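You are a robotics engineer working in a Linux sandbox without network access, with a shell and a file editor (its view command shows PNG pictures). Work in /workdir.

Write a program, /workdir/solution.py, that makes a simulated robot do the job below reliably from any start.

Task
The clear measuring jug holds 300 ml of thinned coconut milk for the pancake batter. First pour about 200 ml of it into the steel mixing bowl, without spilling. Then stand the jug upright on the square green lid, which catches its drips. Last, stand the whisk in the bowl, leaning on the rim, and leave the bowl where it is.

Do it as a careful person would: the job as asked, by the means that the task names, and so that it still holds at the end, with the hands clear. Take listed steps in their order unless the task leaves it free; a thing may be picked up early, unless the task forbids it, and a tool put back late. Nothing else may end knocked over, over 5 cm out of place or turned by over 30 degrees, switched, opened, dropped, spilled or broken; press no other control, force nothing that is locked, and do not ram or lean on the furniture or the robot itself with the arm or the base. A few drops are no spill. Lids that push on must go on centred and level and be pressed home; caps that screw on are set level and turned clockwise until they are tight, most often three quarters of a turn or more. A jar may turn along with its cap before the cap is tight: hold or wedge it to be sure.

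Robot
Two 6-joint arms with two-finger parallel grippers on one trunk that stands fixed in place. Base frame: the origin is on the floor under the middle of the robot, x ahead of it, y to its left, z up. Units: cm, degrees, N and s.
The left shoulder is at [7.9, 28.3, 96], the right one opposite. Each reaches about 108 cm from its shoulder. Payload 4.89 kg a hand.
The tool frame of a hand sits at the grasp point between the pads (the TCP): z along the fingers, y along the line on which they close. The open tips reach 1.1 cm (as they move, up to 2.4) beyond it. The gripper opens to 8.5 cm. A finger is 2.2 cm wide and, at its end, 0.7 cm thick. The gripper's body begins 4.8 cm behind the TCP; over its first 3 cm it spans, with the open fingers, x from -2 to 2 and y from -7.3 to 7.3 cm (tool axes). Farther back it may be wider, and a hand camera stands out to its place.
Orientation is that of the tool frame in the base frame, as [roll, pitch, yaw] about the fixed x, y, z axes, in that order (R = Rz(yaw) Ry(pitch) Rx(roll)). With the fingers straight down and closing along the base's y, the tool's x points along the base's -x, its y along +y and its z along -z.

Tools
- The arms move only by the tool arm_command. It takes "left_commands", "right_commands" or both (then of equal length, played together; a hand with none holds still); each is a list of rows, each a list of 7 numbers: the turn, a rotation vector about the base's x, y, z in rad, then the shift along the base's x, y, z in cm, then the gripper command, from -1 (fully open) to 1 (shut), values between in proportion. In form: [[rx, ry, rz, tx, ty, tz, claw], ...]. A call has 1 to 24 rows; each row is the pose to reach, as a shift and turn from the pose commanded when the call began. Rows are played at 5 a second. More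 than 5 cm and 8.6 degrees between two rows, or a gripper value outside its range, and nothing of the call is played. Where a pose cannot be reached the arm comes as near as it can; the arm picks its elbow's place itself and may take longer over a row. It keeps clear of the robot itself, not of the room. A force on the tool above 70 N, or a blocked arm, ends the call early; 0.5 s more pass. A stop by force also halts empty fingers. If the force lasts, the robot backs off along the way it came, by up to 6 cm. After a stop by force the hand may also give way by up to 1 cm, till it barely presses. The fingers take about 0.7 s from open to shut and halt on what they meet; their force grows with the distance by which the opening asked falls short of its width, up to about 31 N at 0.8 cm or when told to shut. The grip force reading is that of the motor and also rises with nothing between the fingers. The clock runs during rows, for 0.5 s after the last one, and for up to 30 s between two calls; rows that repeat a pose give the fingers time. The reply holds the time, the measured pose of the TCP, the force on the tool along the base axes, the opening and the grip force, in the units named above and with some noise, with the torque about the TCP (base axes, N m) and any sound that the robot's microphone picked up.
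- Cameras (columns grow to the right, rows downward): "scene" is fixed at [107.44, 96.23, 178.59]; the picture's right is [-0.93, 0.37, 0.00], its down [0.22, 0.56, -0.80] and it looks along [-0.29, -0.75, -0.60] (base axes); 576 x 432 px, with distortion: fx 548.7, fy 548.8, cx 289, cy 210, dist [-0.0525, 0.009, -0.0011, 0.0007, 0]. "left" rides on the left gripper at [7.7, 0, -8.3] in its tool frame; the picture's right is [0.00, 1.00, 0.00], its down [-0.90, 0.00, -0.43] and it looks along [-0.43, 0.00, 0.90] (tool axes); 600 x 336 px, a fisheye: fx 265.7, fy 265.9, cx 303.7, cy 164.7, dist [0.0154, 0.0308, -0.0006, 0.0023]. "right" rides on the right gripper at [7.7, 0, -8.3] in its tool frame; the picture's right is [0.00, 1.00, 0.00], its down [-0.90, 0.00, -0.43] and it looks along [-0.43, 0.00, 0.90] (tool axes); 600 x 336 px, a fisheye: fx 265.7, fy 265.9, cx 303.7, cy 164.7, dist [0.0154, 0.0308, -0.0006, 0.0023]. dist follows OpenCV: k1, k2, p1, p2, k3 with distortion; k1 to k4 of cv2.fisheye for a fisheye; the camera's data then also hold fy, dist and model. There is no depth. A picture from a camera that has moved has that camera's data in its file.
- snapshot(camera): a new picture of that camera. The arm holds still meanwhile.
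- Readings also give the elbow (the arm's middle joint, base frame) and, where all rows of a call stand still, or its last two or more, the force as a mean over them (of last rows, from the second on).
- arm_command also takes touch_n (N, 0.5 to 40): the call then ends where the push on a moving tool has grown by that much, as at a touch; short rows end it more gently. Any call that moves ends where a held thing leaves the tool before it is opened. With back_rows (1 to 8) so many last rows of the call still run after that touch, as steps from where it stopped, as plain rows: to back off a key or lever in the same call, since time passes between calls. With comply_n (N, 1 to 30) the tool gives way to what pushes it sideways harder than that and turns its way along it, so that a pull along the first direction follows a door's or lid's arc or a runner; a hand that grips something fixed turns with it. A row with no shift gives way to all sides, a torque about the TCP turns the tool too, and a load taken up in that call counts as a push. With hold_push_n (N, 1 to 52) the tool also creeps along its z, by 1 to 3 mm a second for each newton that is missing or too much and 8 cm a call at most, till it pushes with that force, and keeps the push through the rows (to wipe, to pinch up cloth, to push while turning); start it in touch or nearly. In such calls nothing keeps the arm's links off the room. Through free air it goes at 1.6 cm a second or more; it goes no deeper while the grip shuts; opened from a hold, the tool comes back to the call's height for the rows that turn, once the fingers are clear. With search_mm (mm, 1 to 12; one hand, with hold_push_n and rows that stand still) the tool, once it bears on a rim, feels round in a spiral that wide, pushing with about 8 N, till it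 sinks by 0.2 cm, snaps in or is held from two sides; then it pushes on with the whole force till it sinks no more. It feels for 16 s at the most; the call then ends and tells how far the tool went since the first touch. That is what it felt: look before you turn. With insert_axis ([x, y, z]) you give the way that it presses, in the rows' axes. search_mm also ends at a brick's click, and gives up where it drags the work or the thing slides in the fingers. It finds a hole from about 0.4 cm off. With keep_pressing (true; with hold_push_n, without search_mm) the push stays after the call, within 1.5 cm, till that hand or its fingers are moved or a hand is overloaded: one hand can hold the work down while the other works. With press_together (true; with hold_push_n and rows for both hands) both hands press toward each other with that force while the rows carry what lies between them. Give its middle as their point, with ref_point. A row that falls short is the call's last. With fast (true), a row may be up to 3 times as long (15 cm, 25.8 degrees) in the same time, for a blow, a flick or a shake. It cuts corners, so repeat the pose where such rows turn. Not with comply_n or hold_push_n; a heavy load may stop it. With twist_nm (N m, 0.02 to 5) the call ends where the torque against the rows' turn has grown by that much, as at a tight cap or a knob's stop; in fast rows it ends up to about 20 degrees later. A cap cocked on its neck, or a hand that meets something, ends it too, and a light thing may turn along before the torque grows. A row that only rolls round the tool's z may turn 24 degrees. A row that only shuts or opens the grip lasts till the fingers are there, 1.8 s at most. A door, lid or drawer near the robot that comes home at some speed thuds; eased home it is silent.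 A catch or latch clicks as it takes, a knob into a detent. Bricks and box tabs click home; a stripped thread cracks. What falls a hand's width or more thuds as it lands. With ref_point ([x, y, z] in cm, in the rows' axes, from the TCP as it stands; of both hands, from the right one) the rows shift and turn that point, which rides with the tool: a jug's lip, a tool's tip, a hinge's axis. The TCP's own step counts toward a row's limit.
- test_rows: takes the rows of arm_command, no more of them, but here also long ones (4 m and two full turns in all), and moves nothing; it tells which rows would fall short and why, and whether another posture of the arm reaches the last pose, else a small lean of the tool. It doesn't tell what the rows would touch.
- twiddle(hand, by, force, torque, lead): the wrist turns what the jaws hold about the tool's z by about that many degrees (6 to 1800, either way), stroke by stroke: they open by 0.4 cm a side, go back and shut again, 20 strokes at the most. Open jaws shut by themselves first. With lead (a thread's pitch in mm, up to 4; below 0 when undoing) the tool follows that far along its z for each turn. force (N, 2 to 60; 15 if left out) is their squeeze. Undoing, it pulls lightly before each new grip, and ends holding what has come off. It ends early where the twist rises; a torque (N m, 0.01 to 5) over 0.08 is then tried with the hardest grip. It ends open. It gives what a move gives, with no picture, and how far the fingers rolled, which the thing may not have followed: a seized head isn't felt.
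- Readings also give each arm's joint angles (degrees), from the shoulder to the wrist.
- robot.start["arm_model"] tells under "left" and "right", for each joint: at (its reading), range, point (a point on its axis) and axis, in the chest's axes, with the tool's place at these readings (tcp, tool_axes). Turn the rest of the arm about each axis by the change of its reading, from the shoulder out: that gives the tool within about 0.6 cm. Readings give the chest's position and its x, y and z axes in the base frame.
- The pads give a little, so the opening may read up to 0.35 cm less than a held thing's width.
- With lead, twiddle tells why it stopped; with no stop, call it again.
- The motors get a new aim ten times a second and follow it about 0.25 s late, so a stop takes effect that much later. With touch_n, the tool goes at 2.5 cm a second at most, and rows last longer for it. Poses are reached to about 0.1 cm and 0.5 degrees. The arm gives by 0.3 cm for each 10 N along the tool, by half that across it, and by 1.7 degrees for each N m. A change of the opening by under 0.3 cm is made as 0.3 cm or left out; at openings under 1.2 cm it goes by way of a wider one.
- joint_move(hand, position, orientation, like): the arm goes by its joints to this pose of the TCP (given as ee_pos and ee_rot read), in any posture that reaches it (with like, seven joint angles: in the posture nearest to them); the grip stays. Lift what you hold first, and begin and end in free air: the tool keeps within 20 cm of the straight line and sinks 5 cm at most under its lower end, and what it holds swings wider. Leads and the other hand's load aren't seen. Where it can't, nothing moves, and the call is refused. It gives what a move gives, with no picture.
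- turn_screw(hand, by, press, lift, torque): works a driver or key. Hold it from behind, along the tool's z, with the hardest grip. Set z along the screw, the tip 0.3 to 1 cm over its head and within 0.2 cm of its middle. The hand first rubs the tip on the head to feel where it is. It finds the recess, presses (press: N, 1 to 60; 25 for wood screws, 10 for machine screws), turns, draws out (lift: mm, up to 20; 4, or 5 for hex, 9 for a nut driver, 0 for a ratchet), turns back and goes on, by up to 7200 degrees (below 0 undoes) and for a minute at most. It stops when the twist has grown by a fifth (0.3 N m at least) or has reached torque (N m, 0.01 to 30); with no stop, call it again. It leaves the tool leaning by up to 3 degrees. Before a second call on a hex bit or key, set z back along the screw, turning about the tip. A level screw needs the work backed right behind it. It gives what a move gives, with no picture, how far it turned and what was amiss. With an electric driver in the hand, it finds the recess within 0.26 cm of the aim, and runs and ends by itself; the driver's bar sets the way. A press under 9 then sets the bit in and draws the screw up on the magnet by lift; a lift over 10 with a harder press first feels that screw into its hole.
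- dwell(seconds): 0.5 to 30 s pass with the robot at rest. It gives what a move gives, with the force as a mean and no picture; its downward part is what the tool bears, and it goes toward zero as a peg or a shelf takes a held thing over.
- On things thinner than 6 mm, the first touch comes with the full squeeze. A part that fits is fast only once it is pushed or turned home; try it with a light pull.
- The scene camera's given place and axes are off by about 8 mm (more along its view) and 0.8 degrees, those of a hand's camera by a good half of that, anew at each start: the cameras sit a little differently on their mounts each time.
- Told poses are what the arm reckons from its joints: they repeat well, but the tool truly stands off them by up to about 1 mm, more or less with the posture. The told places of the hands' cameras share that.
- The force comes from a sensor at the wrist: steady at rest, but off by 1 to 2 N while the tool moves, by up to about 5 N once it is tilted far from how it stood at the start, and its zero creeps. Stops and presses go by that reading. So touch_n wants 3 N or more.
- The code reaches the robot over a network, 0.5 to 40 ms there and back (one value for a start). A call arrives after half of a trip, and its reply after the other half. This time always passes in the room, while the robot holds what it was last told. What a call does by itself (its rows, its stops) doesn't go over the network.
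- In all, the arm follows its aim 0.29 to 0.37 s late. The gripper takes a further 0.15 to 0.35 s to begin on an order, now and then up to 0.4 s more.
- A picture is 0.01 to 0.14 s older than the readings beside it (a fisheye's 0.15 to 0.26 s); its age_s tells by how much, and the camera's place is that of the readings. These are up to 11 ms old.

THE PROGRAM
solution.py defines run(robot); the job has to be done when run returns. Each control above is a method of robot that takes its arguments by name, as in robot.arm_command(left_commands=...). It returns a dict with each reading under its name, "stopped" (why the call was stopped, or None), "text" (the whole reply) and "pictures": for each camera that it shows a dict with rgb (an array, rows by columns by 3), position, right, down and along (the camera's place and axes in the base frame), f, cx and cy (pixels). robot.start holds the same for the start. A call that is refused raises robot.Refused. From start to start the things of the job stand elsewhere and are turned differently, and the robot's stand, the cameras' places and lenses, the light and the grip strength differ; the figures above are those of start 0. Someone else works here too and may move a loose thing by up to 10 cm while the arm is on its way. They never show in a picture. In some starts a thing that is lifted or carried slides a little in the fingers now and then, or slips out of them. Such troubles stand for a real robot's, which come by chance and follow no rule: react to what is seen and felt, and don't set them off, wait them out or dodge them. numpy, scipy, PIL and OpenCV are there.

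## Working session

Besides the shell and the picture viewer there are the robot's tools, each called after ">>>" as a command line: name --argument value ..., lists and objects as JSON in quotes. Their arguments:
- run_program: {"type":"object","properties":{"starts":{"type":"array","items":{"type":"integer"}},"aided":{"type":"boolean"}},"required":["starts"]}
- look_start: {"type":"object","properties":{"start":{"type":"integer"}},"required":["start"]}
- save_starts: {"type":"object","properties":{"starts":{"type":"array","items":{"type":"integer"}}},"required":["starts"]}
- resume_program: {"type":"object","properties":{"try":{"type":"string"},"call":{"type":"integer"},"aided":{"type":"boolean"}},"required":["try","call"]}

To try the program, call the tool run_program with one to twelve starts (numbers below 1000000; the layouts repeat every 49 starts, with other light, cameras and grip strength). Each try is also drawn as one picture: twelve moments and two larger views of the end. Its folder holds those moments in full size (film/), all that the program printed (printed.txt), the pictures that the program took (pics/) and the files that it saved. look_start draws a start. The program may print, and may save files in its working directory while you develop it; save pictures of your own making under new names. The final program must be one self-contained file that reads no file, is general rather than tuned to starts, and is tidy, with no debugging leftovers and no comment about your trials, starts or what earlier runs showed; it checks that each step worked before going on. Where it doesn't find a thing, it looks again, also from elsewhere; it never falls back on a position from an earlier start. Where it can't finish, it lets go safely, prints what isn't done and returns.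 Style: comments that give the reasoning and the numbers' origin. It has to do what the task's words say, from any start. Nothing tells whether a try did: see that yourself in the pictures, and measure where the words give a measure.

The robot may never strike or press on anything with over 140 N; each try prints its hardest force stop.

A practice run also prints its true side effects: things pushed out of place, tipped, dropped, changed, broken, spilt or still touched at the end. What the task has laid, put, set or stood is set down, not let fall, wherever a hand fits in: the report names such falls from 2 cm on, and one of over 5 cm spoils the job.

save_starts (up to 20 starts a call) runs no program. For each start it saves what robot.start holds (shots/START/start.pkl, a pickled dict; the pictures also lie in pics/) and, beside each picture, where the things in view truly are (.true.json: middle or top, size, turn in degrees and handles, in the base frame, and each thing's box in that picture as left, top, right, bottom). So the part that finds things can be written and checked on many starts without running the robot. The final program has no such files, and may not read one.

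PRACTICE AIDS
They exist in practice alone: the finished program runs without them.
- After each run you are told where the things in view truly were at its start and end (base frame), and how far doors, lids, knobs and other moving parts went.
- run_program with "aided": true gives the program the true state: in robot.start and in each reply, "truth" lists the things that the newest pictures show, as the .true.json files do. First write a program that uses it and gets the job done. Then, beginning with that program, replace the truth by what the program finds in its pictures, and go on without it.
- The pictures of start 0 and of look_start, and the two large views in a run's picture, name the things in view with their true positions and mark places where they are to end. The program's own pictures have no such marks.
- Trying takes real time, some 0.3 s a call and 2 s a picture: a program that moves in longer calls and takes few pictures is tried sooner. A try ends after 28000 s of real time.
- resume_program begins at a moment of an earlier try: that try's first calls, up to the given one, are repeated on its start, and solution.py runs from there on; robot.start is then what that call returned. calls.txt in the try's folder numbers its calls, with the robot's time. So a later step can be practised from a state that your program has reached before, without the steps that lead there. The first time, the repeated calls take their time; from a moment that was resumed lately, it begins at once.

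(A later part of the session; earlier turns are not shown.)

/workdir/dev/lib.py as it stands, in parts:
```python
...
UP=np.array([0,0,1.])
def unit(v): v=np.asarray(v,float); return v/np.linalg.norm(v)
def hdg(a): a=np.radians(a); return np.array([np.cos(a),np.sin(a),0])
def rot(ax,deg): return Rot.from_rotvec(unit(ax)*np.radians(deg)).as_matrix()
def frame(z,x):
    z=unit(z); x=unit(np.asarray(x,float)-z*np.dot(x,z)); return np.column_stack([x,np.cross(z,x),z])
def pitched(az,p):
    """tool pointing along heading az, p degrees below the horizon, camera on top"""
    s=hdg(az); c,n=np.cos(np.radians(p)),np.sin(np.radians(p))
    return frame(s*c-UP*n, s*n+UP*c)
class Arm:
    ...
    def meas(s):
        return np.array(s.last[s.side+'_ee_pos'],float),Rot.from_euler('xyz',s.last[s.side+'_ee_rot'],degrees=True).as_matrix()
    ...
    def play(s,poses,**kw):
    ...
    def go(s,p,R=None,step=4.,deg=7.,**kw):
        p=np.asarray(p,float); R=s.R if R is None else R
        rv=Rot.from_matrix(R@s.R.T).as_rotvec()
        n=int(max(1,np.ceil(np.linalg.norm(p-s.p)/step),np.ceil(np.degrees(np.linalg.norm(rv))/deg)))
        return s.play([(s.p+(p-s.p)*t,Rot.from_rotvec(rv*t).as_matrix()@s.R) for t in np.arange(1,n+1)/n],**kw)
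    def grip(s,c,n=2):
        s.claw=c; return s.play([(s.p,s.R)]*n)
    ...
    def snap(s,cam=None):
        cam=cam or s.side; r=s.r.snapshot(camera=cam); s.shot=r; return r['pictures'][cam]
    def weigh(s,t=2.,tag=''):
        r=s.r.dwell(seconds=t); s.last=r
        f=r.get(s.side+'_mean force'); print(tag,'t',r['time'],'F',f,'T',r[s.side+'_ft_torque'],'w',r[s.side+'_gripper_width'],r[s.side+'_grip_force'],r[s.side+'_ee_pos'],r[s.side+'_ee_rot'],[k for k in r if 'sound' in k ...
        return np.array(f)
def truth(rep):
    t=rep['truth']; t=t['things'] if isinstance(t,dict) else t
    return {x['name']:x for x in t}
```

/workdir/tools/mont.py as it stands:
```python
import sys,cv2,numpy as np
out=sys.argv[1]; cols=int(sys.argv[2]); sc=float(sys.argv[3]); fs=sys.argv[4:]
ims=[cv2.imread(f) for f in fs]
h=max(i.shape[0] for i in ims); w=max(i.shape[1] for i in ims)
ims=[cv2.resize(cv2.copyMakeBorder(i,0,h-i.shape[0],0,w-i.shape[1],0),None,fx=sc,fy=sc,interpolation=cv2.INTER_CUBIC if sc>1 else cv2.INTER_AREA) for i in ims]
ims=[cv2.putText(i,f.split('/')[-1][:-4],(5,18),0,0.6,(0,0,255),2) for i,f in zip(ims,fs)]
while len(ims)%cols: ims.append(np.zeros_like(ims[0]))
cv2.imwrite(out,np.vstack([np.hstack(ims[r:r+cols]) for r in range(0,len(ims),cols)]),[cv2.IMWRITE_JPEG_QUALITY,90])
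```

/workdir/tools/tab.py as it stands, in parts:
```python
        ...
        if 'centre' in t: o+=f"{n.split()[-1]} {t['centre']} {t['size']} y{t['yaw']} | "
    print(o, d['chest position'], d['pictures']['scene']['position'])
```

View /workdir/v/a.jpg

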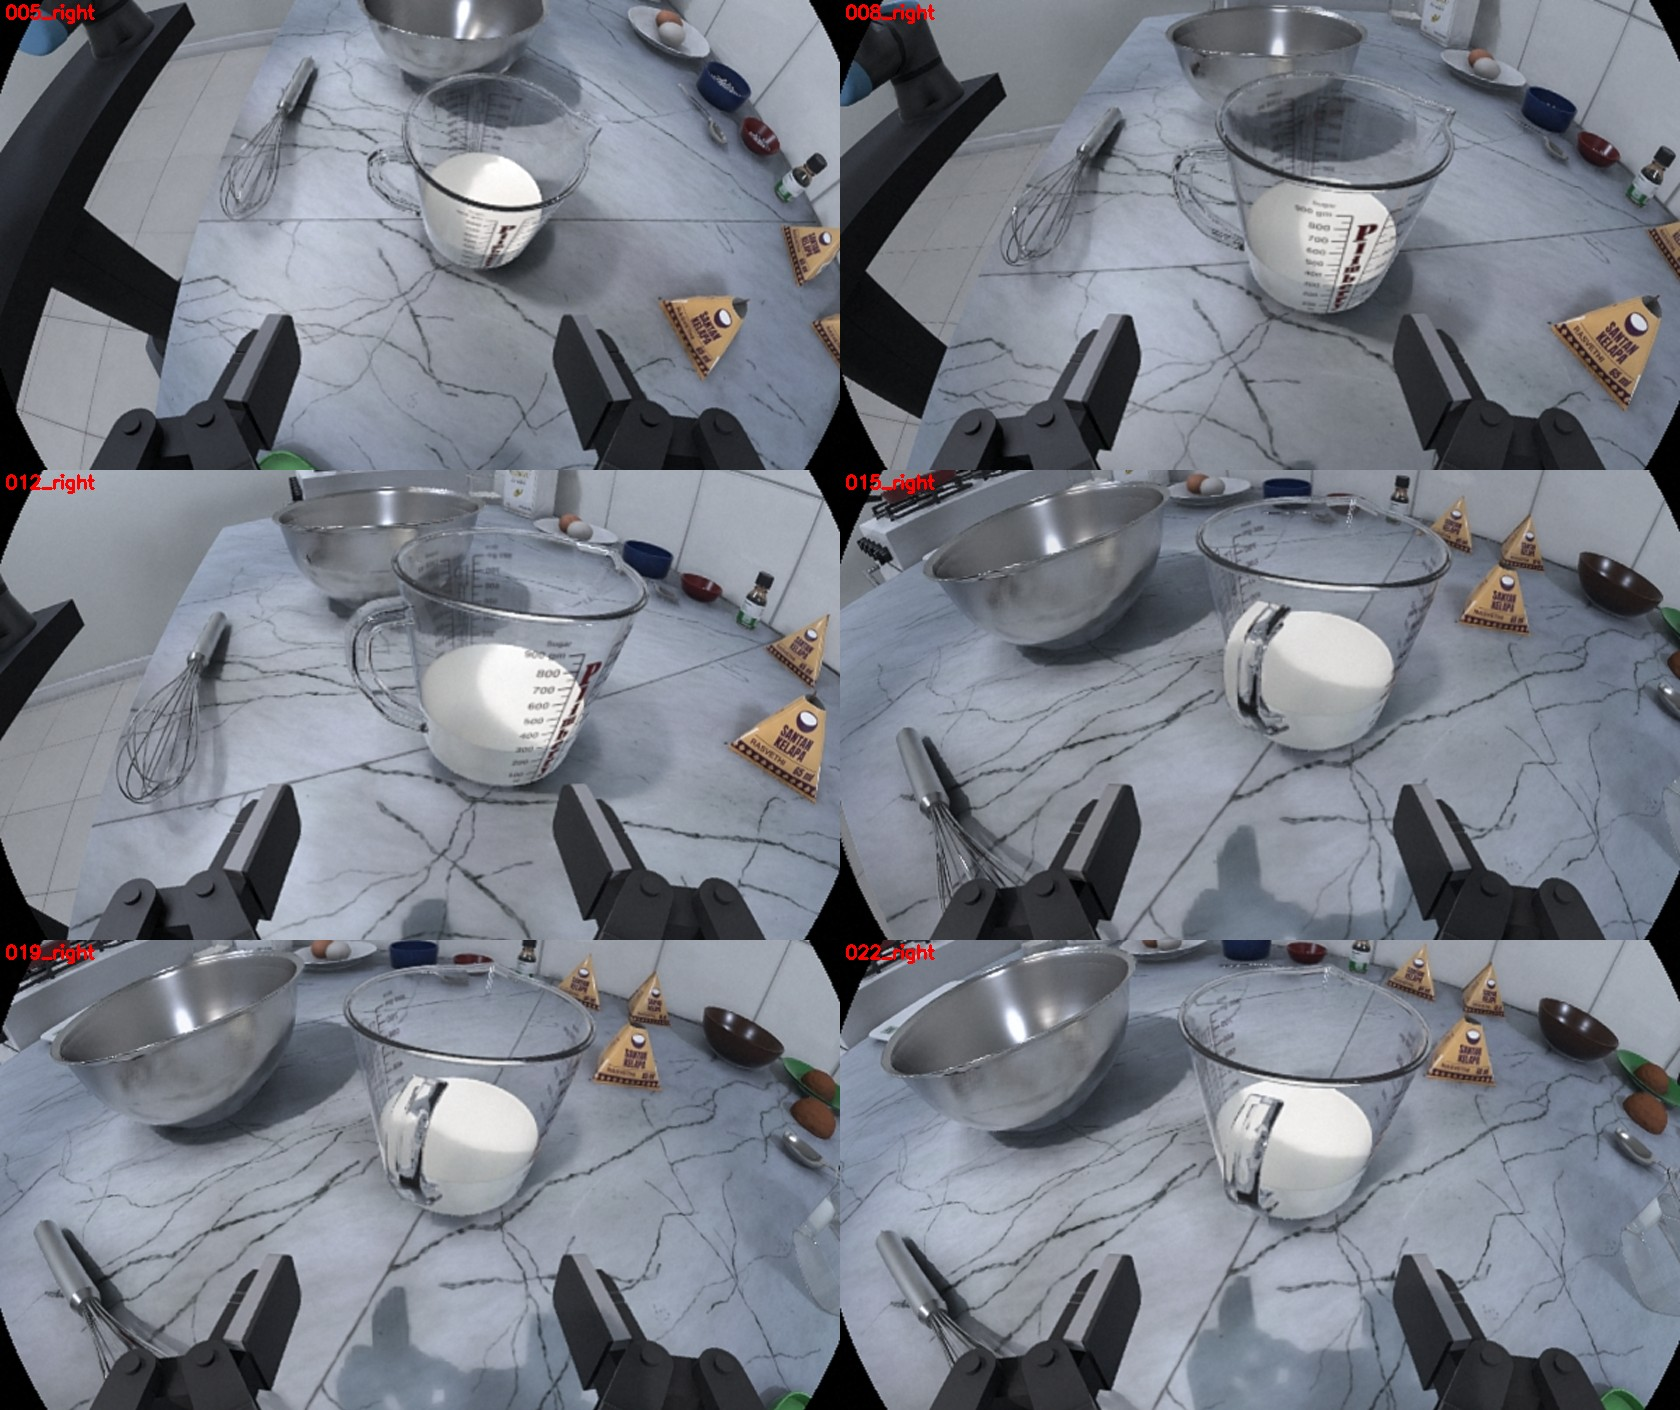

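```bash
cd /workdir; cat > dev/cam.py <<'E'
import numpy as np, cv2
def project(pic,P):
    d=np.asarray(P,float)-pic['position']
    x,y,z=d@pic['right'],d@pic['down'],d@pic['along']; k=pic['dist']
    if pic['model']=='fisheye':
        r=np.hypot(x,y)+1e-9; t=np.arctan2(r,z); t2=t*t
        s=t*(1+t2*(k[0]+t2*(k[1]+t2*(k[2]+t2*k[3]))))/r; u,v=x*s,y*s
    else:
        x,y=x/z,y/z; r2=x*x+y*y; s=1+r2*(k[0]+r2*(k[1]+r2*k[4]))
        u=x*s+2*k[2]*x*y+k[3]*(r2+2*x*x); v=y*s+k[2]*(r2+2*y*y)+2*k[3]*x*y
    return np.stack([pic['cx']+pic['f']*u,pic['cy']+pic['fy']*v],-1)
def warp(pic,P,img=None):
    uv=project(pic,P).astype(np.float32)
    return cv2.remap(pic['rgb'] if img is None else img,uv[...,0],uv[...,1],cv2.INTER_CUBIC)
def plane(o,a,b,ra,rb,res):
    A,B=np.meshgrid(np.arange(ra[0],ra[1],res),np.arange(rb[1],rb[0],-res))
    return np.asarray(o)+A[...,None]*np.asarray(a)+B[...,None]*np.asarray(b)
def grid(im,ra,rb,res):
    im=im.copy(); o=im.copy()
    for a in range(int(np.ceil(ra[0])),int(ra[1])+1):
        x=int(round((a-ra[0])/res)); cv2.line(o,(x,0),(x,im.shape[0]),(255,0,0) if a%5==0 else (255,255,0),1)
        cv2.putText(im,str(a),(x-6,12),0,.35,(255,0,0),1)
    for b in range(int(np.ceil(rb[0])),int(rb[1])+1):
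        y=int(round((rb[1]-b)/res)); cv2.line(o,(0,y),(im.shape[1],y),(255,0,0) if b%5==0 else (255,255,0),1)
        cv2.putText(im,str(b),(0,y+4),0,.35,(255,0,0),1)
    return cv2.addWeighted(im,.75,o,.25,0)
E
python3 - <<'E'
import sys; sys.path.insert(0,'dev')
from cam import *; from lib import *
V=pickle.load(open('runs/006_start34/views.pkl','rb'))
J=np.array([76.5,-5.4,80]); s=hdg(4); n=hdg(94)
ims=[]
for i in (1,2):
    ra,rb=(-12,11),(-1,15)
    ims.append(grid(warp(V[i][0],plane(J,s,UP,ra,rb,.03)),ra,rb,.03))
row1=np.hstack(ims); ims=[]
for i in (0,5):
    ra,rb=(-12,11),(-8,8)
    ims.append(grid(warp(V[i][0],plane(J+[0,0,12.5],s,n,ra,rb,.03)),ra,rb,.03))
cv2.imwrite('v/a.jpg',np.vstack([row1,np.hstack(ims)])[...,::-1])
E
```

```text
(no output)
```

View /workdir/v/a.jpg

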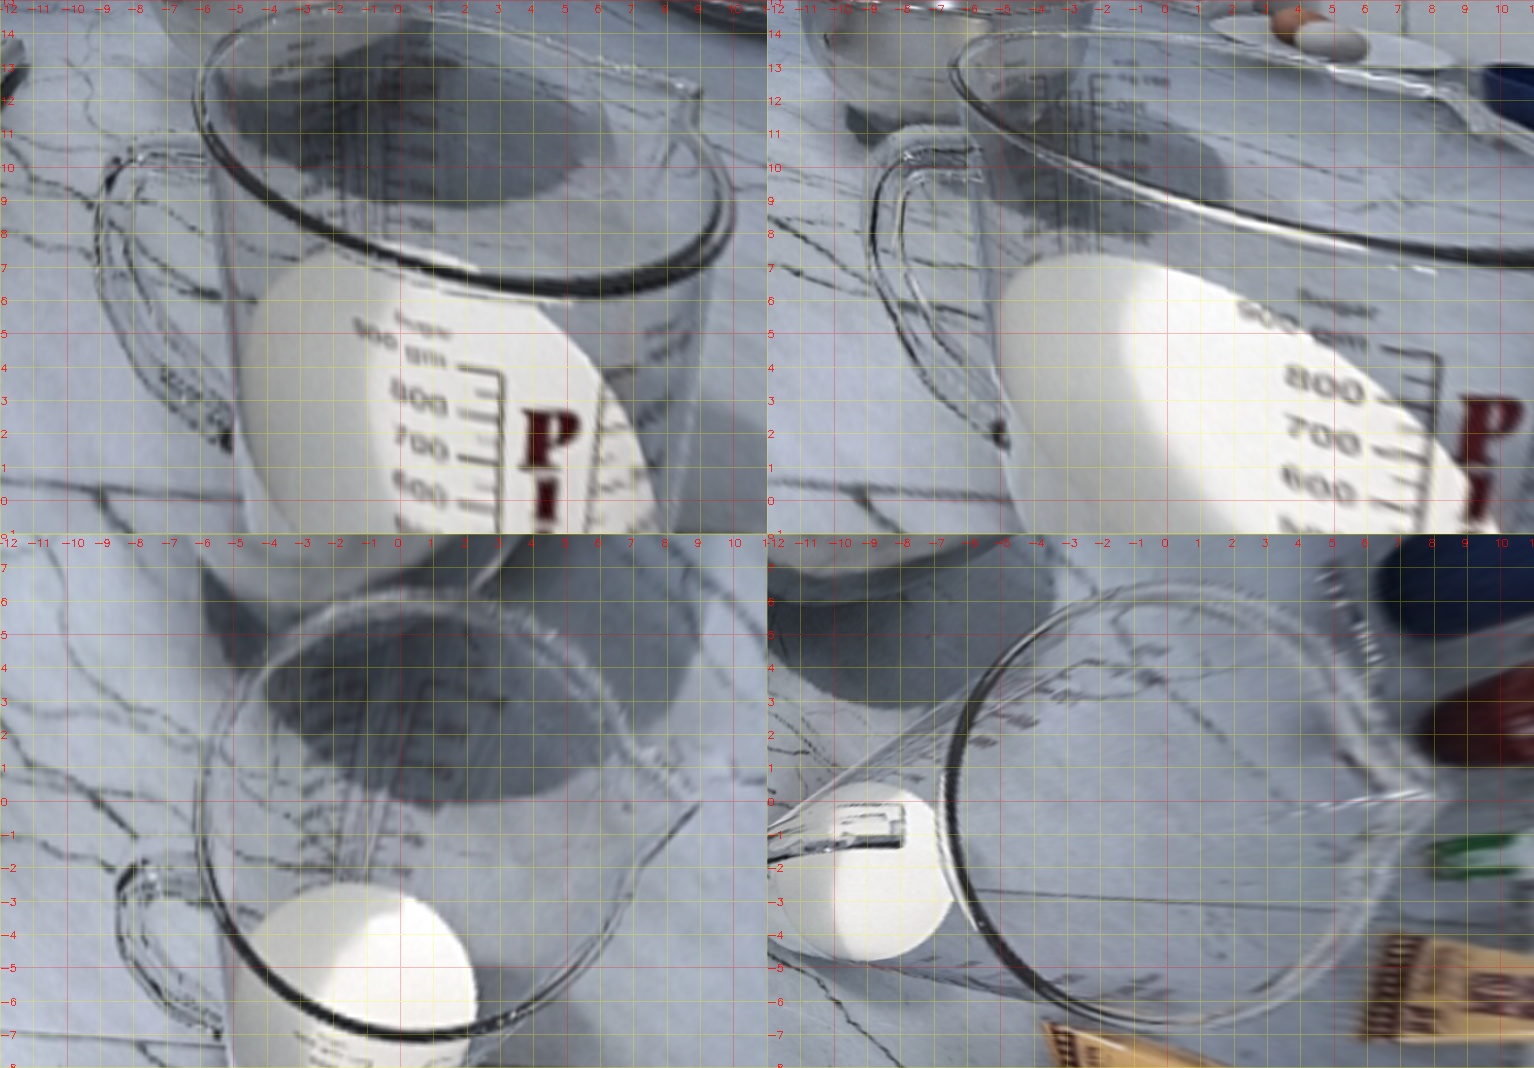

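```bash
cd /workdir; cat >> dev/lib.py <<'E'
def ik(side,p,R):
    m=1 if side=='right' else -1; base=np.array([6,-42*m,96.]); z=R[:,2]
    W=p-24.2*z-base; h=np.hypot(W[0],W[1]); az=np.arctan2(W[1],W[0])-m*np.arcsin(13.4/h)
    u=np.array([np.cos(az),np.sin(az),0]); n=np.cross(UP,u); d5=unit(np.cross(z,n)); P=W-10*d5
    a,b=P@u,P[2]; d=np.hypot(a,b); c=(d*d-42.5**2-39.2**2)/(2*42.5*39.2)
    q3=np.arccos(np.clip(c,-1,1)); q1=np.arctan2(a,b)-np.arctan2(39.2*np.sin(q3),42.5+39.2*np.cos(q3))
    q4=np.degrees(q1+q3-np.arctan2(d5@u,d5[2]))+90; q4=(q4+76)%360-76
    q6=m*np.arctan2(np.cross(-d5,R[:,0])@z,-d5@R[:,0])
    return np.round([*np.degrees([m*az,q1,0,q3]),q4,np.degrees(np.arccos(m*z@n)),np.degrees(q6)],1),round(d,1),np.round(P+base,1)
E
python3 - <<'E'
import sys; sys.path.insert(0,'dev')
from lib import *
print(ik('right',np.array([68.21,-6.11,94.5]),Rot.from_euler('xyz',[172,-62.5,29.2],degrees=True).as_matrix()))
print(ik('left',np.array([65.97, 32.44, 112.95]),Rot.from_euler('xyz',[-174.5, -10.7, 178.3],degrees=True).as_matrix()))
for az in (4,): 
  for pt in (15,25,45,90): print(pt,ik('left',np.array([68.2,-6,89.3]),pitched(az,pt)))
# volume vs tilt
g=np.mgrid[-7:7:.05,-7:7:.1,0.4:12.5:.05]; x,y,z=g
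ins=np.hypot(x,y)<4.95+(z/12.5)*1.25; dv=.05*.1*.05
x,z=x[ins],z[ins]
print('level',[(h,round((z<h).sum()*dv)) for h in (3,3.5,4,4.5,12.5)])
for t in range(40,86,2):
    c,s=np.cos(np.radians(t)),np.sin(np.radians(t))
    print(t,[round(((z*c-x*s)<(12.4*c-lip*s)).sum()*dv) for lip in (6.2,8.3)],end='; ')
E
```

```text
(array([ 18.8,  35.5,   0. , 114.4, 212.7,  88.8, 175.2]), np.float64(44.4), array([ 43.7, -15. ,  96.7]))
(array([-5.4, 20.1,  0. , 66. , 74.8, 85.9, -7. ]), np.float64(68.6), array([ 60.7,  33.7, 138.6]))
15 (array([  39.7,   57.9,    0. ,   87.7,  215.3,  131.8, -166.1]), np.float64(59.0), array([42.2, -5.4, 86.2]))
25 (array([  38.7,   51.8,    0. ,   91. ,  200.4,  128. , -158.7]), np.float64(57.3), array([42.1, -4.2, 91.1]))
45 (array([  35.9,   42.8,    0. ,   90.4,  170.7,  117. , -149.4]), np.float64(57.6), array([ 44.7,  -2.5, 100.3]))
90 (array([  27.8,   45.3,    0. ,   63.1,  108.4,   90. , -148.2]), np.float64(69.7), array([ 59.4,  -1.3, 113.5]))
level [(3, 214), (3.5, 258), (4, 302), (4.5, 347), (12.5, 1193)]
40 [630, 455]; 42 [594, 410]; 44 [557, 363]; 46 [518, 318]; 48 [477, 276]; 50 [436, 236]; 52 [396, 199]; 54 [357, 166]; 56 [319, 135]; 58 [284, 108]; 60 [250, 83]; 62 [218, 62]; 64 [188, 44]; 66 [160, 28]; 68 [134, 16]; 70 [110, 7]; 72 [87, 2]; 74 [66, 0]; 76 [48, 0]; 78 [31, 0]; 80 [18, 0]; 82 [7, 0]; 84 [0, 0]; 
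```

```bash
cd /workdir; cat > dev/e3.py <<'E'
def run(robot):
    T=truth(robot.start); a=Arm(robot,'left'); out=[]
    jug=T['measuring jug']; az=jug['yaw']+180; s=hdg(az); J=np.array(jug['centre'])*[1,1,0]+[0,0,80]+.35*s
    def shot(tag,scene=False):
        pic=a.snap(); t=truth(a.shot).get('measuring jug'); out.append((tag,pic,a.shot['truth'],a.meas())); print(tag,t)
        if scene: a.snap('scene')
    PT=25
    a.go([58,5,112],pitched(-90,90)); a.go([58,0,108],pitched(-10,70))
    H=J-8.9*s+UP*9.6; R=pitched(az,PT)
    a.go(H-R[:,2]*8,R); a.grip(0,3); shot('pre')
    a.go(H,R,step=2); a.grip(0,3); f0=a.weigh(2,'empty'); shot('at')
    a.grip(1,6); a.weigh(1,'shut'); shot('shut')
    a.go(H+[0,0,6],step=1); a.weigh(1,'lifted');f1=a.weigh(2,'lifted'); shot('lift',1); print('weight',f1-f0)
    lip=R.T@(J+8.4*s+UP*12.5-H)
    B=np.array(T['steel mixing bowl']['centre']); az2=30; s2=hdg(az2)
    def pose(t):
        Rt=pitched(az2,PT+t); L=B*[1,1,0]-4*s2+UP*np.interp(t,[0,30,45,60,75],[107,103,99,96.5,95])
        return L-Rt@lip,Rt
    a.go(a.p+[0,0,9],step=2)
    a.go(*pose(0),step=2,deg=3)
    a.play([pose(t) for t in range(2,31,2)]); a.weigh(1); w0=a.weigh(2,'at30'); shot('30',1)
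    for tt in (44,48,52,56,60,64,68,72):
        a.play([pose(t) for t in list(range(32,tt-7,3))+list(np.arange(tt-6,tt+.1,1))]); 
        shot(f'{tt}a'); 
        for k in range(3): a.weigh(1,f'hold{tt}')
        shot(f'{tt}b',1)
        a.play([pose(t) for t in np.linspace(tt-2,30,10)]); a.weigh(1); w=a.weigh(2,'back'); print('TILT',tt,'poured',(w-w0)/9.81*1000)
    print(a.last['text'])
    pickle.dump(out,open('views.pkl','wb'))
E
cat dev/lib.py dev/e3.py > solution.py
```

```text
(no output)
```

>>> run_program --starts '[34]' --aided true

```text
start 34: the program crashed; ended at 28 s after 20 calls; force stops 0; side effects: none; picture: runs/007_start34/film.png
truly, at the start (base frame, cm): measuring jug middle [76.5, -5.4, 86.3], turned -176.0 degrees; steel mixing bowl middle [75.5, 20.0, 85.7], turned -82.0 degrees; green tub lid middle [61.4, -33.0, 80.5], turned 52.0 degrees; whisk middle [54.7, 7.6, 82.7], turned -95.0 degrees; mixing bowl top [75.5, 20.0, 80.4], turned -82.0 degrees
truly, at the end (base frame, cm): measuring jug middle [76.5, -5.4, 86.3], turned -176.0 degrees; steel mixing bowl middle [75.5, 20.0, 85.7], turned -82.0 degrees; green tub lid middle [61.4, -33.0, 80.5], turned 52.0 degrees; whisk middle [54.7, 7.6, 82.7], turned -95.0 degrees; mixing bowl top [75.5, 20.0, 80.4], turned -82.0 degrees
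width: 8.53
right_grip_force: 0.1
right_joint angles: [8.4, -1.3, 0.0, 87.9, 86.6, 90.0, 8.4]
right_elbow: [4.91, -41.5, 138.49]
left joints allow a turn about the tool's z of: [350.0, 0.0]
chest position: [-0.0, 0.0, 96.0]
chest axes: [[1.0, 0.0, 0.0], [0.0, 1.0, 0.0], [0.0, 0.0, 1.0]]
lifted t 22.4 F [-0.1, 0.9, -0.18] T [-0.18, 0.01, -0.04] w 0.0 25.7 [65.42, -3.7, 99.12] [-176.8, -16.9, -32.9] []
lifted t 25.0 F [-0.11, 0.88, -0.16] T [-0.11, -0.06, -0.02] w 0.0 25.8 [65.42, -3.7, 99.12] [-176.8, -16.9, -32.9] []
lift {'name': 'measuring jug', 'centre': [76.5, -5.4, 86.3], 'size': [17.9, 13.2, 12.6], 'yaw': -176.0, 'tilt': 0, 'foot_top_z': [80.0, 92.6], 'handles': [[68.2, -6.0, 88.5]]}
weight [ 0.05 -0.03  0.04]
SHORT [ 57.6972236    8.34538462 104.40846154] time: 27.6
left_ee_pos: [65.37, -3.46, 108.12]
left_ee_rot: [-176.8, -17.4, -32.9]
left_wrist_force: [-0.4, 0.0, 0.0]
left_ft_torque: [0.0, -0.06, 0.0]
left_gripper_width: 0.0
left_grip_force: 25.9
left_joint angles: [27.6, 25.3, 0.0, 73.9, 116.8, 91.6, 175.0]
left_elbow: [21.8, 33.01, 134.43]
left hand out of reach, approached as far as the arm can: row 1 (row 1: joint 6 at its end (1 is at the shoulder); short by 0.3 cm and 2.0 degrees)
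right_ee_pos: [51.71, -21.72, 116.6]
right_ee_rot: [-180.0, 0.0, 180.0]
right_wrist_force: [0.1, 0.0, 0.3]
right_ft_torque: [0.0, 0.03, 0.0]
right_gripper_width: 8.53
right_grip_force: 0.0
right_joint angles: [8.4, -1.3, 0.0, 87.9, 86.6, 90.0, 8.4]
right_elbow: [4.91, -41.5, 138.49]
left joints allow a turn about the tool's z of: [350.0, 0.0]
chest position: [-0.0, 0.0, 96.0]
chest axes: [[1.0, 0.0, 0.0], [0.0, 1.0, 0.0], [0.0, 0.0, 1.0]]
Traceback (most recent call last):
  File "solution.py", line 79, in run
    a.play([pose(t) for t in range(2,31,2)]); a.weigh(1); w0=a.weigh(2,'at30'); shot('30',1)
    ~~~~~~^^^^^^^^^^^^^^^^^^^^^^^^^^^^^^^^^^
  File "solution.py", line 23, in play
    s.last=s.r.arm_command(**{s.side+'_commands':rows},**kw)
           ~~~~~~~~~~~~~~~^^^^^^^^^^^^^^^^^^^^^^^^^^^^^^^^^^
Refused: row 1 steps farther than a row can; nothing moved
```

```bash
cd /workdir; cat >> dev/lib.py <<'E'
def fk_rot(side,q):
    m=1 if side=='right' else -1; u=hdg(m*q[0]); n=np.cross(UP,u); th=np.radians(q[1]+q[3]-q[4]+90)
    d5=u*np.sin(th)+UP*np.cos(th); z=m*np.cos(np.radians(q[5]))*n+np.sin(np.radians(q[5]))*np.cross(n,d5)
    return frame(z,rot(z,m*q[6])@-d5)
def travel(a,p,R,step=4.,deg=7.):
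    q0=ik(a.side,a.p,a.R)[0]; q1=ik(a.side,np.asarray(p,float),R)[0]; p=np.asarray(p,float)
    n=int(np.ceil(max(np.linalg.norm(p-a.p)/step,1)))
    while True:
        ps=[(a.p+(p-a.p)*t,fk_rot(a.side,q0+(q1-q0)*t)) for t in np.arange(1,n+1)/n]; ps[-1]=(p,R)
        Rs=[a.R]+[x[1] for x in ps]
        if max(np.degrees(Rot.from_matrix(A@B.T).magnitude()) for A,B in zip(Rs,Rs[1:]))<deg: break
        n+=1
    return a.play(ps)
E
python3 - <<'E'
import sys; sys.path.insert(0,'dev')
from lib import *
for s in ('left','right'):
    R=pitched(20,40); print(np.round(fk_rot(s,ik(s,np.array([70,0,90.]),R)[0])-R,3))
E
sed -i 's/a.go(\[58,5,112\],pitched(-90,90)); a.go(\[58,0,108\],pitched(-10,70))/travel(a,[58,0,112],pitched(4,60))/' dev/e3.py; cat dev/lib.py dev/e3.py > solution.py
```

```text
[[-0.001  0.001  0.   ]
 [ 0.001  0.     0.   ]
 [ 0.     0.001  0.   ]]
[[ 0.  0. -0.]
 [ 0.  0.  0.]
 [-0. -0. -0.]]
```

>>> run_program --starts '[34]' --aided true

```text
start 34: the program ran to its end; ended at 156 s after 104 calls; force stops 0; side effects: jug tipped; jug is still touched; picture: runs/008_start34/film.png
truly, at the start (base frame, cm): measuring jug middle [76.5, -5.4, 86.3], turned -176.0 degrees; steel mixing bowl middle [75.5, 20.0, 85.7], turned -82.0 degrees; green tub lid middle [61.4, -33.0, 80.5], turned 52.0 degrees; whisk middle [54.7, 7.6, 82.7], turned -95.0 degrees; mixing bowl top [75.5, 20.0, 80.4], turned -82.0 degrees
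truly, at the end (base frame, cm): measuring jug middle [59.6, 10.8, 100.2], turned -150.0 degrees; steel mixing bowl middle [75.6, 20.5, 85.7], turned -90.0 degrees; green tub lid middle [61.4, -33.0, 80.5], turned 52.0 degrees; whisk middle [54.7, 7.6, 82.7], turned -95.0 degrees; mixing bowl top [75.6, 20.5, 80.4], turned -90.0 degrees
01] w 1.48 35.9 [64.07, 13.45, 110.68] [179.9, 3.0, 30.0] []
hold68 t 132.1 F [-0.23, -0.9, -1.01] T [0.15, -0.06, -0.01] w 1.48 35.6 [64.07, 13.45, 110.68] [179.9, 3.0, 30.0] []
hold68 t 133.6 F [-0.19, -0.87, -0.98] T [0.2, -0.07, -0.01] w 1.48 35.5 [64.07, 13.45, 110.68] [179.9, 3.0, 30.0] []
68b {'name': 'measuring jug', 'centre': [60.7, 11.5, 102.3], 'size': [17.9, 13.2, 12.6], 'yaw': 33.0, 'tilt': 94, 'foot_top_z': [92.9, 111.7], 'handles': [[63.1, 12.9, 110.4]]}
 t 137.9 F [0.4, 1.44, -2.72] T [-0.03, -0.05, -0.04] w 1.48 35.6 [57.85, 9.79, 109.16] [-179.8, -34.6, 30.0] []
back t 140.4 F [0.4, 1.43, -2.69] T [-0.11, -0.04, -0.09] w 1.48 35.8 [57.85, 9.79, 109.16] [-179.8, -34.6, 30.0] []
TILT 68 poured [ 29.56167176  19.36799185 267.07441386]
72a {'name': 'measuring jug', 'centre': [61.2, 11.7, 102.7], 'size': [17.9, 13.2, 12.6], 'yaw': 31.0, 'tilt': 98, 'foot_top_z': [93.0, 112.5], 'handles': [[64.1, 13.4, 110.6]]}
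hold72 t 146.2 F [-0.02, -1.04, -0.75] T [0.11, -0.07, 0.0] w 1.48 35.9 [65.0, 13.94, 110.83] [-180.0, 7.0, 30.0] []
hold72 t 147.7 F [0.0, -1.01, -0.76] T [0.15, -0.05, 0.0] w 1.48 35.6 [65.0, 13.94, 110.82] [-180.0, 7.0, 30.0] []
hold72 t 149.2 F [0.04, -1.0, -0.71] T [0.2, -0.05, -0.02] w 1.48 35.8 [65.0, 13.95, 110.82] [-180.0, 7.0, 30.0] []
72b {'name': 'measuring jug', 'centre': [61.2, 11.7, 102.7], 'size': [17.9, 13.2, 12.6], 'yaw': 31.0, 'tilt': 98, 'foot_top_z': [93.0, 112.5], 'handles': [[64.1, 13.4, 110.6]]}
 t 153.5 F [0.2, 1.16, -2.41] T [-0.1, -0.05, -0.09] w 1.48 35.9 [57.75, 9.77, 109.19] [179.9, -35.0, 30.0] []
back t 156.0 F [0.22, 1.18, -2.4] T [-0.06, -0.07, -0.09] w 1.48 36.1 [57.74, 9.77, 109.19] [179.9, -35.0, 30.0] []
TILT 72 poured [ 11.21304791  -6.11620795 296.63608563]
time: 156.0
left_ee_pos: [57.74, 9.77, 109.19]
left_ee_rot: [179.9, -35.0, 30.0]
left_wrist_force: [0.0, 1.0, -2.4]
left_mean force: [0.22, 1.18, -2.4]
left_ft_torque: [-0.06, -0.07, -0.09]
left_gripper_width: 1.48
left_grip_force: 36.1
left_joint angles: [30.7, 10.0, 0.0, 98.0, 127.0, 119.9, -124.4]
left_elbow: [11.99, 37.61, 137.89]
right_ee_pos: [51.71, -21.72, 116.59]
right_ee_rot: [-180.0, 0.0, 180.0]
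right_wrist_force: [0.7, 0.3, 1.2]
right_mean force: [0.68, 0.1, 1.01]
right_ft_torque: [-0.07, 0.1, 0.0]
right_gripper_width: 8.53
right_grip_force: 0.1
right_joint angles: [8.4, -1.3, 0.0, 87.9, 86.6, 90.0, 8.4]
right_elbow: [4.9, -41.5, 138.5]
chest position: [-0.0, 0.0, 96.0]
chest axes: [[1.0, 0.0, 0.0], [0.0, 1.0, 0.0], [0.0, 0.0, 1.0]]
```

```bash
cd /workdir; grep -v '^left\|^right\|^chest' runs/008_start34/printed.txt | sed "s/'name': 'measuring jug', //; s/'size': \[17.9, 13.2, 12.6\], //" | cut -c1-150 | head -60; ls runs/008_start34/pics/*.png | head -20
```

```text
pre {'centre': [76.5, -5.4, 86.3], 'yaw': -176.0, 'tilt': 0, 'foot_top_z': [80.0, 92.6], 'handles': [[68.2, -6.0, 88.5]]}
empty t 16.1 F [-0.95, 2.13, -0.95] T [-0.14, -0.25, -0.31] w 4.29 0.1 [67.93, -5.98, 89.59] [180.0, -64.8, 3.8] []
at {'centre': [76.5, -5.4, 86.3], 'yaw': -176.0, 'tilt': 0, 'foot_top_z': [80.0, 92.6], 'handles': [[68.2, -6.0, 88.5]]}
shut t 20.1 F [-0.91, 2.08, -0.95] T [-0.13, -0.29, -0.3] w 1.48 35.9 [67.93, -5.98, 89.59] [180.0, -64.8, 3.8] []
shut {'centre': [76.5, -5.4, 86.3], 'yaw': -176.0, 'tilt': 0, 'foot_top_z': [80.0, 92.6], 'handles': [[68.2, -6.0, 88.5]]}
lifted t 23.5 F [0.46, 1.79, -6.07] T [-0.11, 0.07, -0.27] w 1.48 35.5 [67.94, -5.96, 95.55] [179.5, -64.9, 4.3] []
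lifted t 26.1 F [0.41, 1.75, -6.04] T [-0.09, 0.03, -0.24] w 1.48 36.0 [67.94, -5.96, 95.55] [179.5, -64.9, 4.3] []
lift {'centre': [74.6, -5.6, 89.1], 'yaw': -176.0, 'tilt': 24, 'foot_top_z': [79.7, 98.5], 'handles': [[67.9, -6.0, 94.4]]}
weight [ 1.36 -0.38 -5.09]
 t 35.6 F [0.19, 1.16, -5.6] T [-0.12, 0.01, -0.09] w 1.48 35.3 [57.79, 9.83, 109.12] [-180.0, -35.0, 30.2] []
at30 t 38.2 F [0.11, 1.24, -5.31] T [-0.11, -0.05, -0.1] w 1.48 35.4 [57.79, 9.82, 109.12] [-180.0, -35.1, 30.2] []
30 {'centre': [59.6, 10.8, 100.1], 'yaw': -150.0, 'tilt': 56, 'foot_top_z': [89.2, 111.1], 'handles': [[57.2, 9.5, 108.2]]}
44a {'centre': [59.4, 10.7, 100.0], 'yaw': -150.0, 'tilt': 70, 'foot_top_z': [89.4, 110.6], 'handles': [[58.7, 10.4, 108.5]]}
hold44 t 42.2 F [-0.09, 0.21, -3.56] T [0.04, -0.07, -0.01] w 1.48 36.0 [59.51, 10.8, 109.25] [179.9, -21.0, 30.2] []
hold44 t 43.8 F [-0.05, 0.19, -3.33] T [0.07, -0.13, -0.01] w 1.48 35.8 [59.5, 10.79, 109.25] [179.9, -21.0, 30.2] []
hold44 t 45.3 F [-0.07, 0.17, -3.19] T [0.05, -0.07, -0.01] w 1.48 36.4 [59.51, 10.8, 109.28] [179.9, -21.0, 30.2] []
44b {'centre': [59.4, 10.7, 100.0], 'yaw': -150.0, 'tilt': 70, 'foot_top_z': [89.5, 110.6], 'handles': [[58.8, 10.4, 108.6]]}
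 t 49.5 F [0.84, 1.27, -2.94] T [-0.08, 0.05, -0.04] w 1.48 36.4 [57.77, 9.81, 109.15] [-179.9, -34.7, 30.0] []
back t 52.0 F [0.83, 1.27, -2.92] T [-0.14, 0.06, -0.06] w 1.48 36.4 [57.77, 9.81, 109.15] [-179.9, -34.7, 30.0] []
TILT 44 poured [ 73.39449541   3.05810398 243.62895005]
48a {'centre': [59.4, 10.7, 100.2], 'yaw': -150.0, 'tilt': 74, 'foot_top_z': [89.9, 110.5], 'handles': [[59.3, 10.7, 108.7]]}
hold48 t 56.2 F [-0.05, 0.02, -2.32] T [0.03, -0.02, 0.0] w 1.48 35.9 [60.12, 11.14, 109.43] [-180.0, -17.0, 30.1] []
hold48 t 57.7 F [-0.04, 0.01, -2.23] T [0.0, -0.05, -0.01] w 1.48 36.1 [60.12, 11.14, 109.43] [-180.0, -17.0, 30.1] []
hold48 t 59.2 F [-0.06, 0.0, -2.19] T [0.05, -0.04, 0.01] w 1.48 35.3 [60.12, 11.14, 109.43] [-180.0, -17.0, 30.1] []
48b {'centre': [59.5, 10.7, 100.2], 'yaw': -150.0, 'tilt': 74, 'foot_top_z': [89.9, 110.6], 'handles': [[59.3, 10.7, 108.8]]}
 t 63.5 F [0.67, 1.34, -2.87] T [-0.09, 0.0, -0.07] w 1.48 36.2 [57.77, 9.8, 109.13] [-179.8, -34.9, 30.0] []
back t 66.0 F [0.65, 1.34, -2.83] T [-0.08, 0.04, -0.05] w 1.48 36.0 [57.77, 9.8, 109.13] [-179.8, -34.9, 30.0] []
TILT 48 poured [ 55.04587156  10.19367992 252.80326198]
52a {'centre': [59.6, 10.8, 100.6], 'yaw': -150.0, 'tilt': 78, 'foot_top_z': [90.5, 110.7], 'handles': [[60.0, 11.1, 109.1]]}
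hold52 t 70.6 F [-0.43, 0.3, -2.38] T [0.0, -0.15, -0.02] w 1.48 35.8 [60.81, 11.53, 109.71] [180.0, -13.2, 30.1] []
hold52 t 72.1 F [-0.46, 0.33, -2.41] T [-0.03, -0.12, -0.02] w 1.48 35.3 [60.81, 11.53, 109.71] [180.0, -13.2, 30.1] []
hold52 t 73.6 F [-0.41, 0.32, -2.44] T [-0.06, -0.07, -0.03] w 1.48 35.7 [60.81, 11.53, 109.71] [180.0, -13.2, 30.1] []
52b {'centre': [59.6, 10.8, 100.6], 'yaw': -150.0, 'tilt': 78, 'foot_top_z': [90.5, 110.6], 'handles': [[60.0, 11.1, 109.1]]}
 t 77.9 F [0.88, 1.46, -2.83] T [-0.1, 0.0, -0.06] w 1.48 35.4 [57.79, 9.76, 109.13] [179.9, -34.7, 30.2] []
back t 80.4 F [0.86, 1.47, -2.82] T [-0.13, 0.01, -0.08] w 1.48 35.7 [57.79, 9.76, 109.13] [179.9, -34.7, 30.2] []
TILT 52 poured [ 76.45259939  23.44546381 253.82262997]
56a {'centre': [59.8, 10.9, 100.9], 'yaw': -151.0, 'tilt': 82, 'foot_top_z': [91.2, 110.6], 'handles': [[60.7, 11.5, 109.4]]}
hold56 t 85.2 F [-0.41, 0.15, -2.07] T [0.05, -0.1, -0.02] w 1.48 35.8 [61.54, 12.0, 109.88] [180.0, -8.9, 30.1] []
hold56 t 86.7 F [-0.43, 0.14, -2.0] T [0.0, -0.06, -0.02] w 1.48 36.0 [61.54, 12.0, 109.88] [180.0, -8.9, 30.1] []
hold56 t 88.2 F [-0.46, 0.12, -2.0] T [0.01, -0.09, -0.02] w 1.48 36.4 [61.53, 12.0, 109.88] [180.0, -8.9, 30.1] []
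56b {'centre': [59.8, 10.9, 100.9], 'yaw': -151.0, 'tilt': 82, 'foot_top_z': [91.2, 110.6], 'handles': [[60.7, 11.5, 109.4]]}
 t 92.5 F [0.59, 0.84, -3.27] T [0.01, -0.07, -0.03] w 1.48 35.7 [57.76, 9.76, 109.17] [180.0, -34.7, 30.1] []
back t 95.0 F [0.61, 0.86, -3.28] T [-0.01, -0.04, -0.02] w 1.48 35.6 [57.76, 9.76, 109.17] [180.0, -34.7, 30.1] []
TILT 56 poured [ 50.96839959 -38.73598369 206.93170234]
60a {'centre': [60.1, 11.0, 101.2], 'yaw': -152.0, 'tilt': 86, 'foot_top_z': [91.9, 110.5], 'handles': [[61.5, 11.9, 109.6]]}
hold60 t 100.0 F [0.08, -0.23, -1.5] T [0.03, -0.04, 0.0] w 1.48 35.8 [62.36, 12.43, 110.03] [-180.0, -4.9, 30.1] []
hold60 t 101.5 F [0.1, -0.21, -1.44] T [0.04, -0.02, -0.01] w 1.48 36.0 [62.36, 12.43, 110.03] [-180.0, -4.9, 30.1] []
hold60 t 103.0 F [0.1, -0.21, -1.43] T [0.03, -0.04, -0.01] w 1.48 35.6 [62.36, 12.43, 110.03] [-180.0, -4.9, 30.1] []
60b {'centre': [60.0, 11.0, 101.2], 'yaw': -151.0, 'tilt': 86, 'foot_top_z': [91.9, 110.5], 'handles': [[61.5, 11.9, 109.6]]}
 t 107.3 F [0.22, 1.09, -2.55] T [-0.07, -0.04, -0.07] w 1.48 35.9 [57.81, 9.8, 109.14] [-179.8, -34.8, 30.1] []
back t 109.8 F [0.24, 1.05, -2.56] T [-0.08, -0.09, -0.08] w 1.48 36.0 [57.81, 9.8, 109.14] [-179.8, -34.8, 30.1] []
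TILT 60 poured [ 13.25178389 -19.36799185 280.32619776]
64a {'centre': [60.4, 11.2, 101.7], 'yaw': 42.0, 'tilt': 90, 'foot_top_z': [92.7, 110.7], 'handles': [[62.3, 12.4, 110.0]]}
hold64 t 115.2 F [-0.04, -0.37, -0.91] T [0.04, -0.07, -0.01] w 1.48 35.3 [63.2, 12.94, 110.37] [180.0, -0.9, 30.1] []
hold64 t 116.7 F [-0.08, -0.35, -0.91] T [0.08, -0.07, -0.01] w 1.48 36.0 [63.2, 12.94, 110.37] [180.0, -0.9, 30.1] []
hold64 t 118.2 F [-0.06, -0.4, -0.97] T [0.08, -0.06, 0.0] w 1.48 36.1 [63.2, 12.94, 110.37] [180.0, -0.9, 30.1] []
64b {'centre': [60.4, 11.3, 101.7], 'yaw': 42.0, 'tilt': 90, 'foot_top_z': [92.7, 110.7], 'handles': [[62.3, 12.4, 110.0]]}
 t 122.5 F [0.35, 1.01, -2.74] T [-0.04, -0.03, -0.06] w 1.48 36.1 [57.82, 9.74, 109.12] [-180.0, -34.7, 30.1] []
back t 125.0 F [0.37, 1.03, -2.73] T [-0.03, -0.04, -0.06] w 1.48 35.9 [57.82, 9.74, 109.12] [-180.0, -34.7, 30.1] []
TILT 64 poured [ 26.50356779 -21.40672783 262.9969419 ]
runs/008_start34/pics/000_left.png
runs/008_start34/pics/000_right.png
runs/008_start34/pics/000_scene.png
runs/008_start34/pics/007_left.png
runs/008_start34/pics/012_left.png
runs/008_start34/pics/015_left.png
runs/008_start34/pics/020_left.png
runs/008_start34/pics/021_scene.png
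runs/008_start34/pics/028_left.png
runs/008_start34/pics/029_scene.png
runs/008_start34/pics/031_left.png
runs/008_start34/pics/036_left.png
runs/008_start34/pics/037_scene.png
runs/008_start34/pics/043_left.png
runs/008_start34/pics/048_left.png
runs/008_start34/pics/049_scene.png
runs/008_start34/pics/055_left.png
runs/008_start34/pics/060_left.png
runs/008_start34/pics/061_scene.png
runs/008_start34/pics/067_left.png
```

View /workdir/runs/008_start34/film.png

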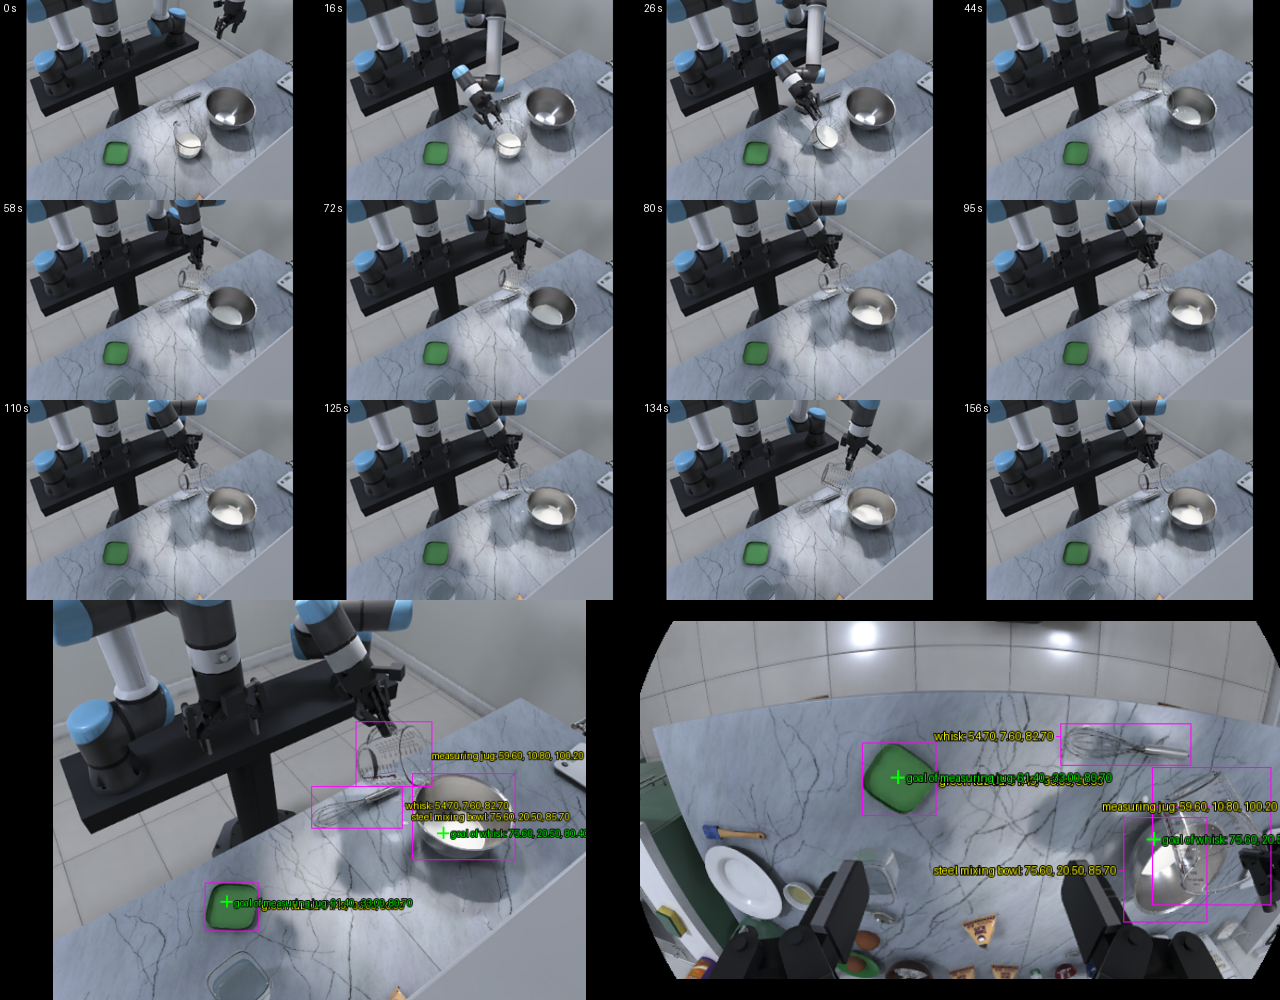

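```bash
cd /workdir; P=runs/008_start34/pics; python3 tools/mont.py v/a.jpg 2 1.3 $P/012_left.png $P/015_left.png $P/020_left.png $P/028_left.png $P/031_left.png $P/036_left.png; python3 - <<'E'
import cv2,numpy as np
P='/workdir/runs/008_start34/pics/'
cv2.imwrite('/workdir/v/b.jpg',np.hstack([cv2.resize(cv2.imread(P+'021_scene.png')[170:340,230:400],None,fx=4,fy=4,interpolation=cv2.INTER_CUBIC),cv2.resize(cv2.imread(P+'029_scene.png')[70:240,290:460],None,fx=4,fy=4,interpolation=cv2.INTER_CUBIC)]))
E
```

```text
(no output)
```

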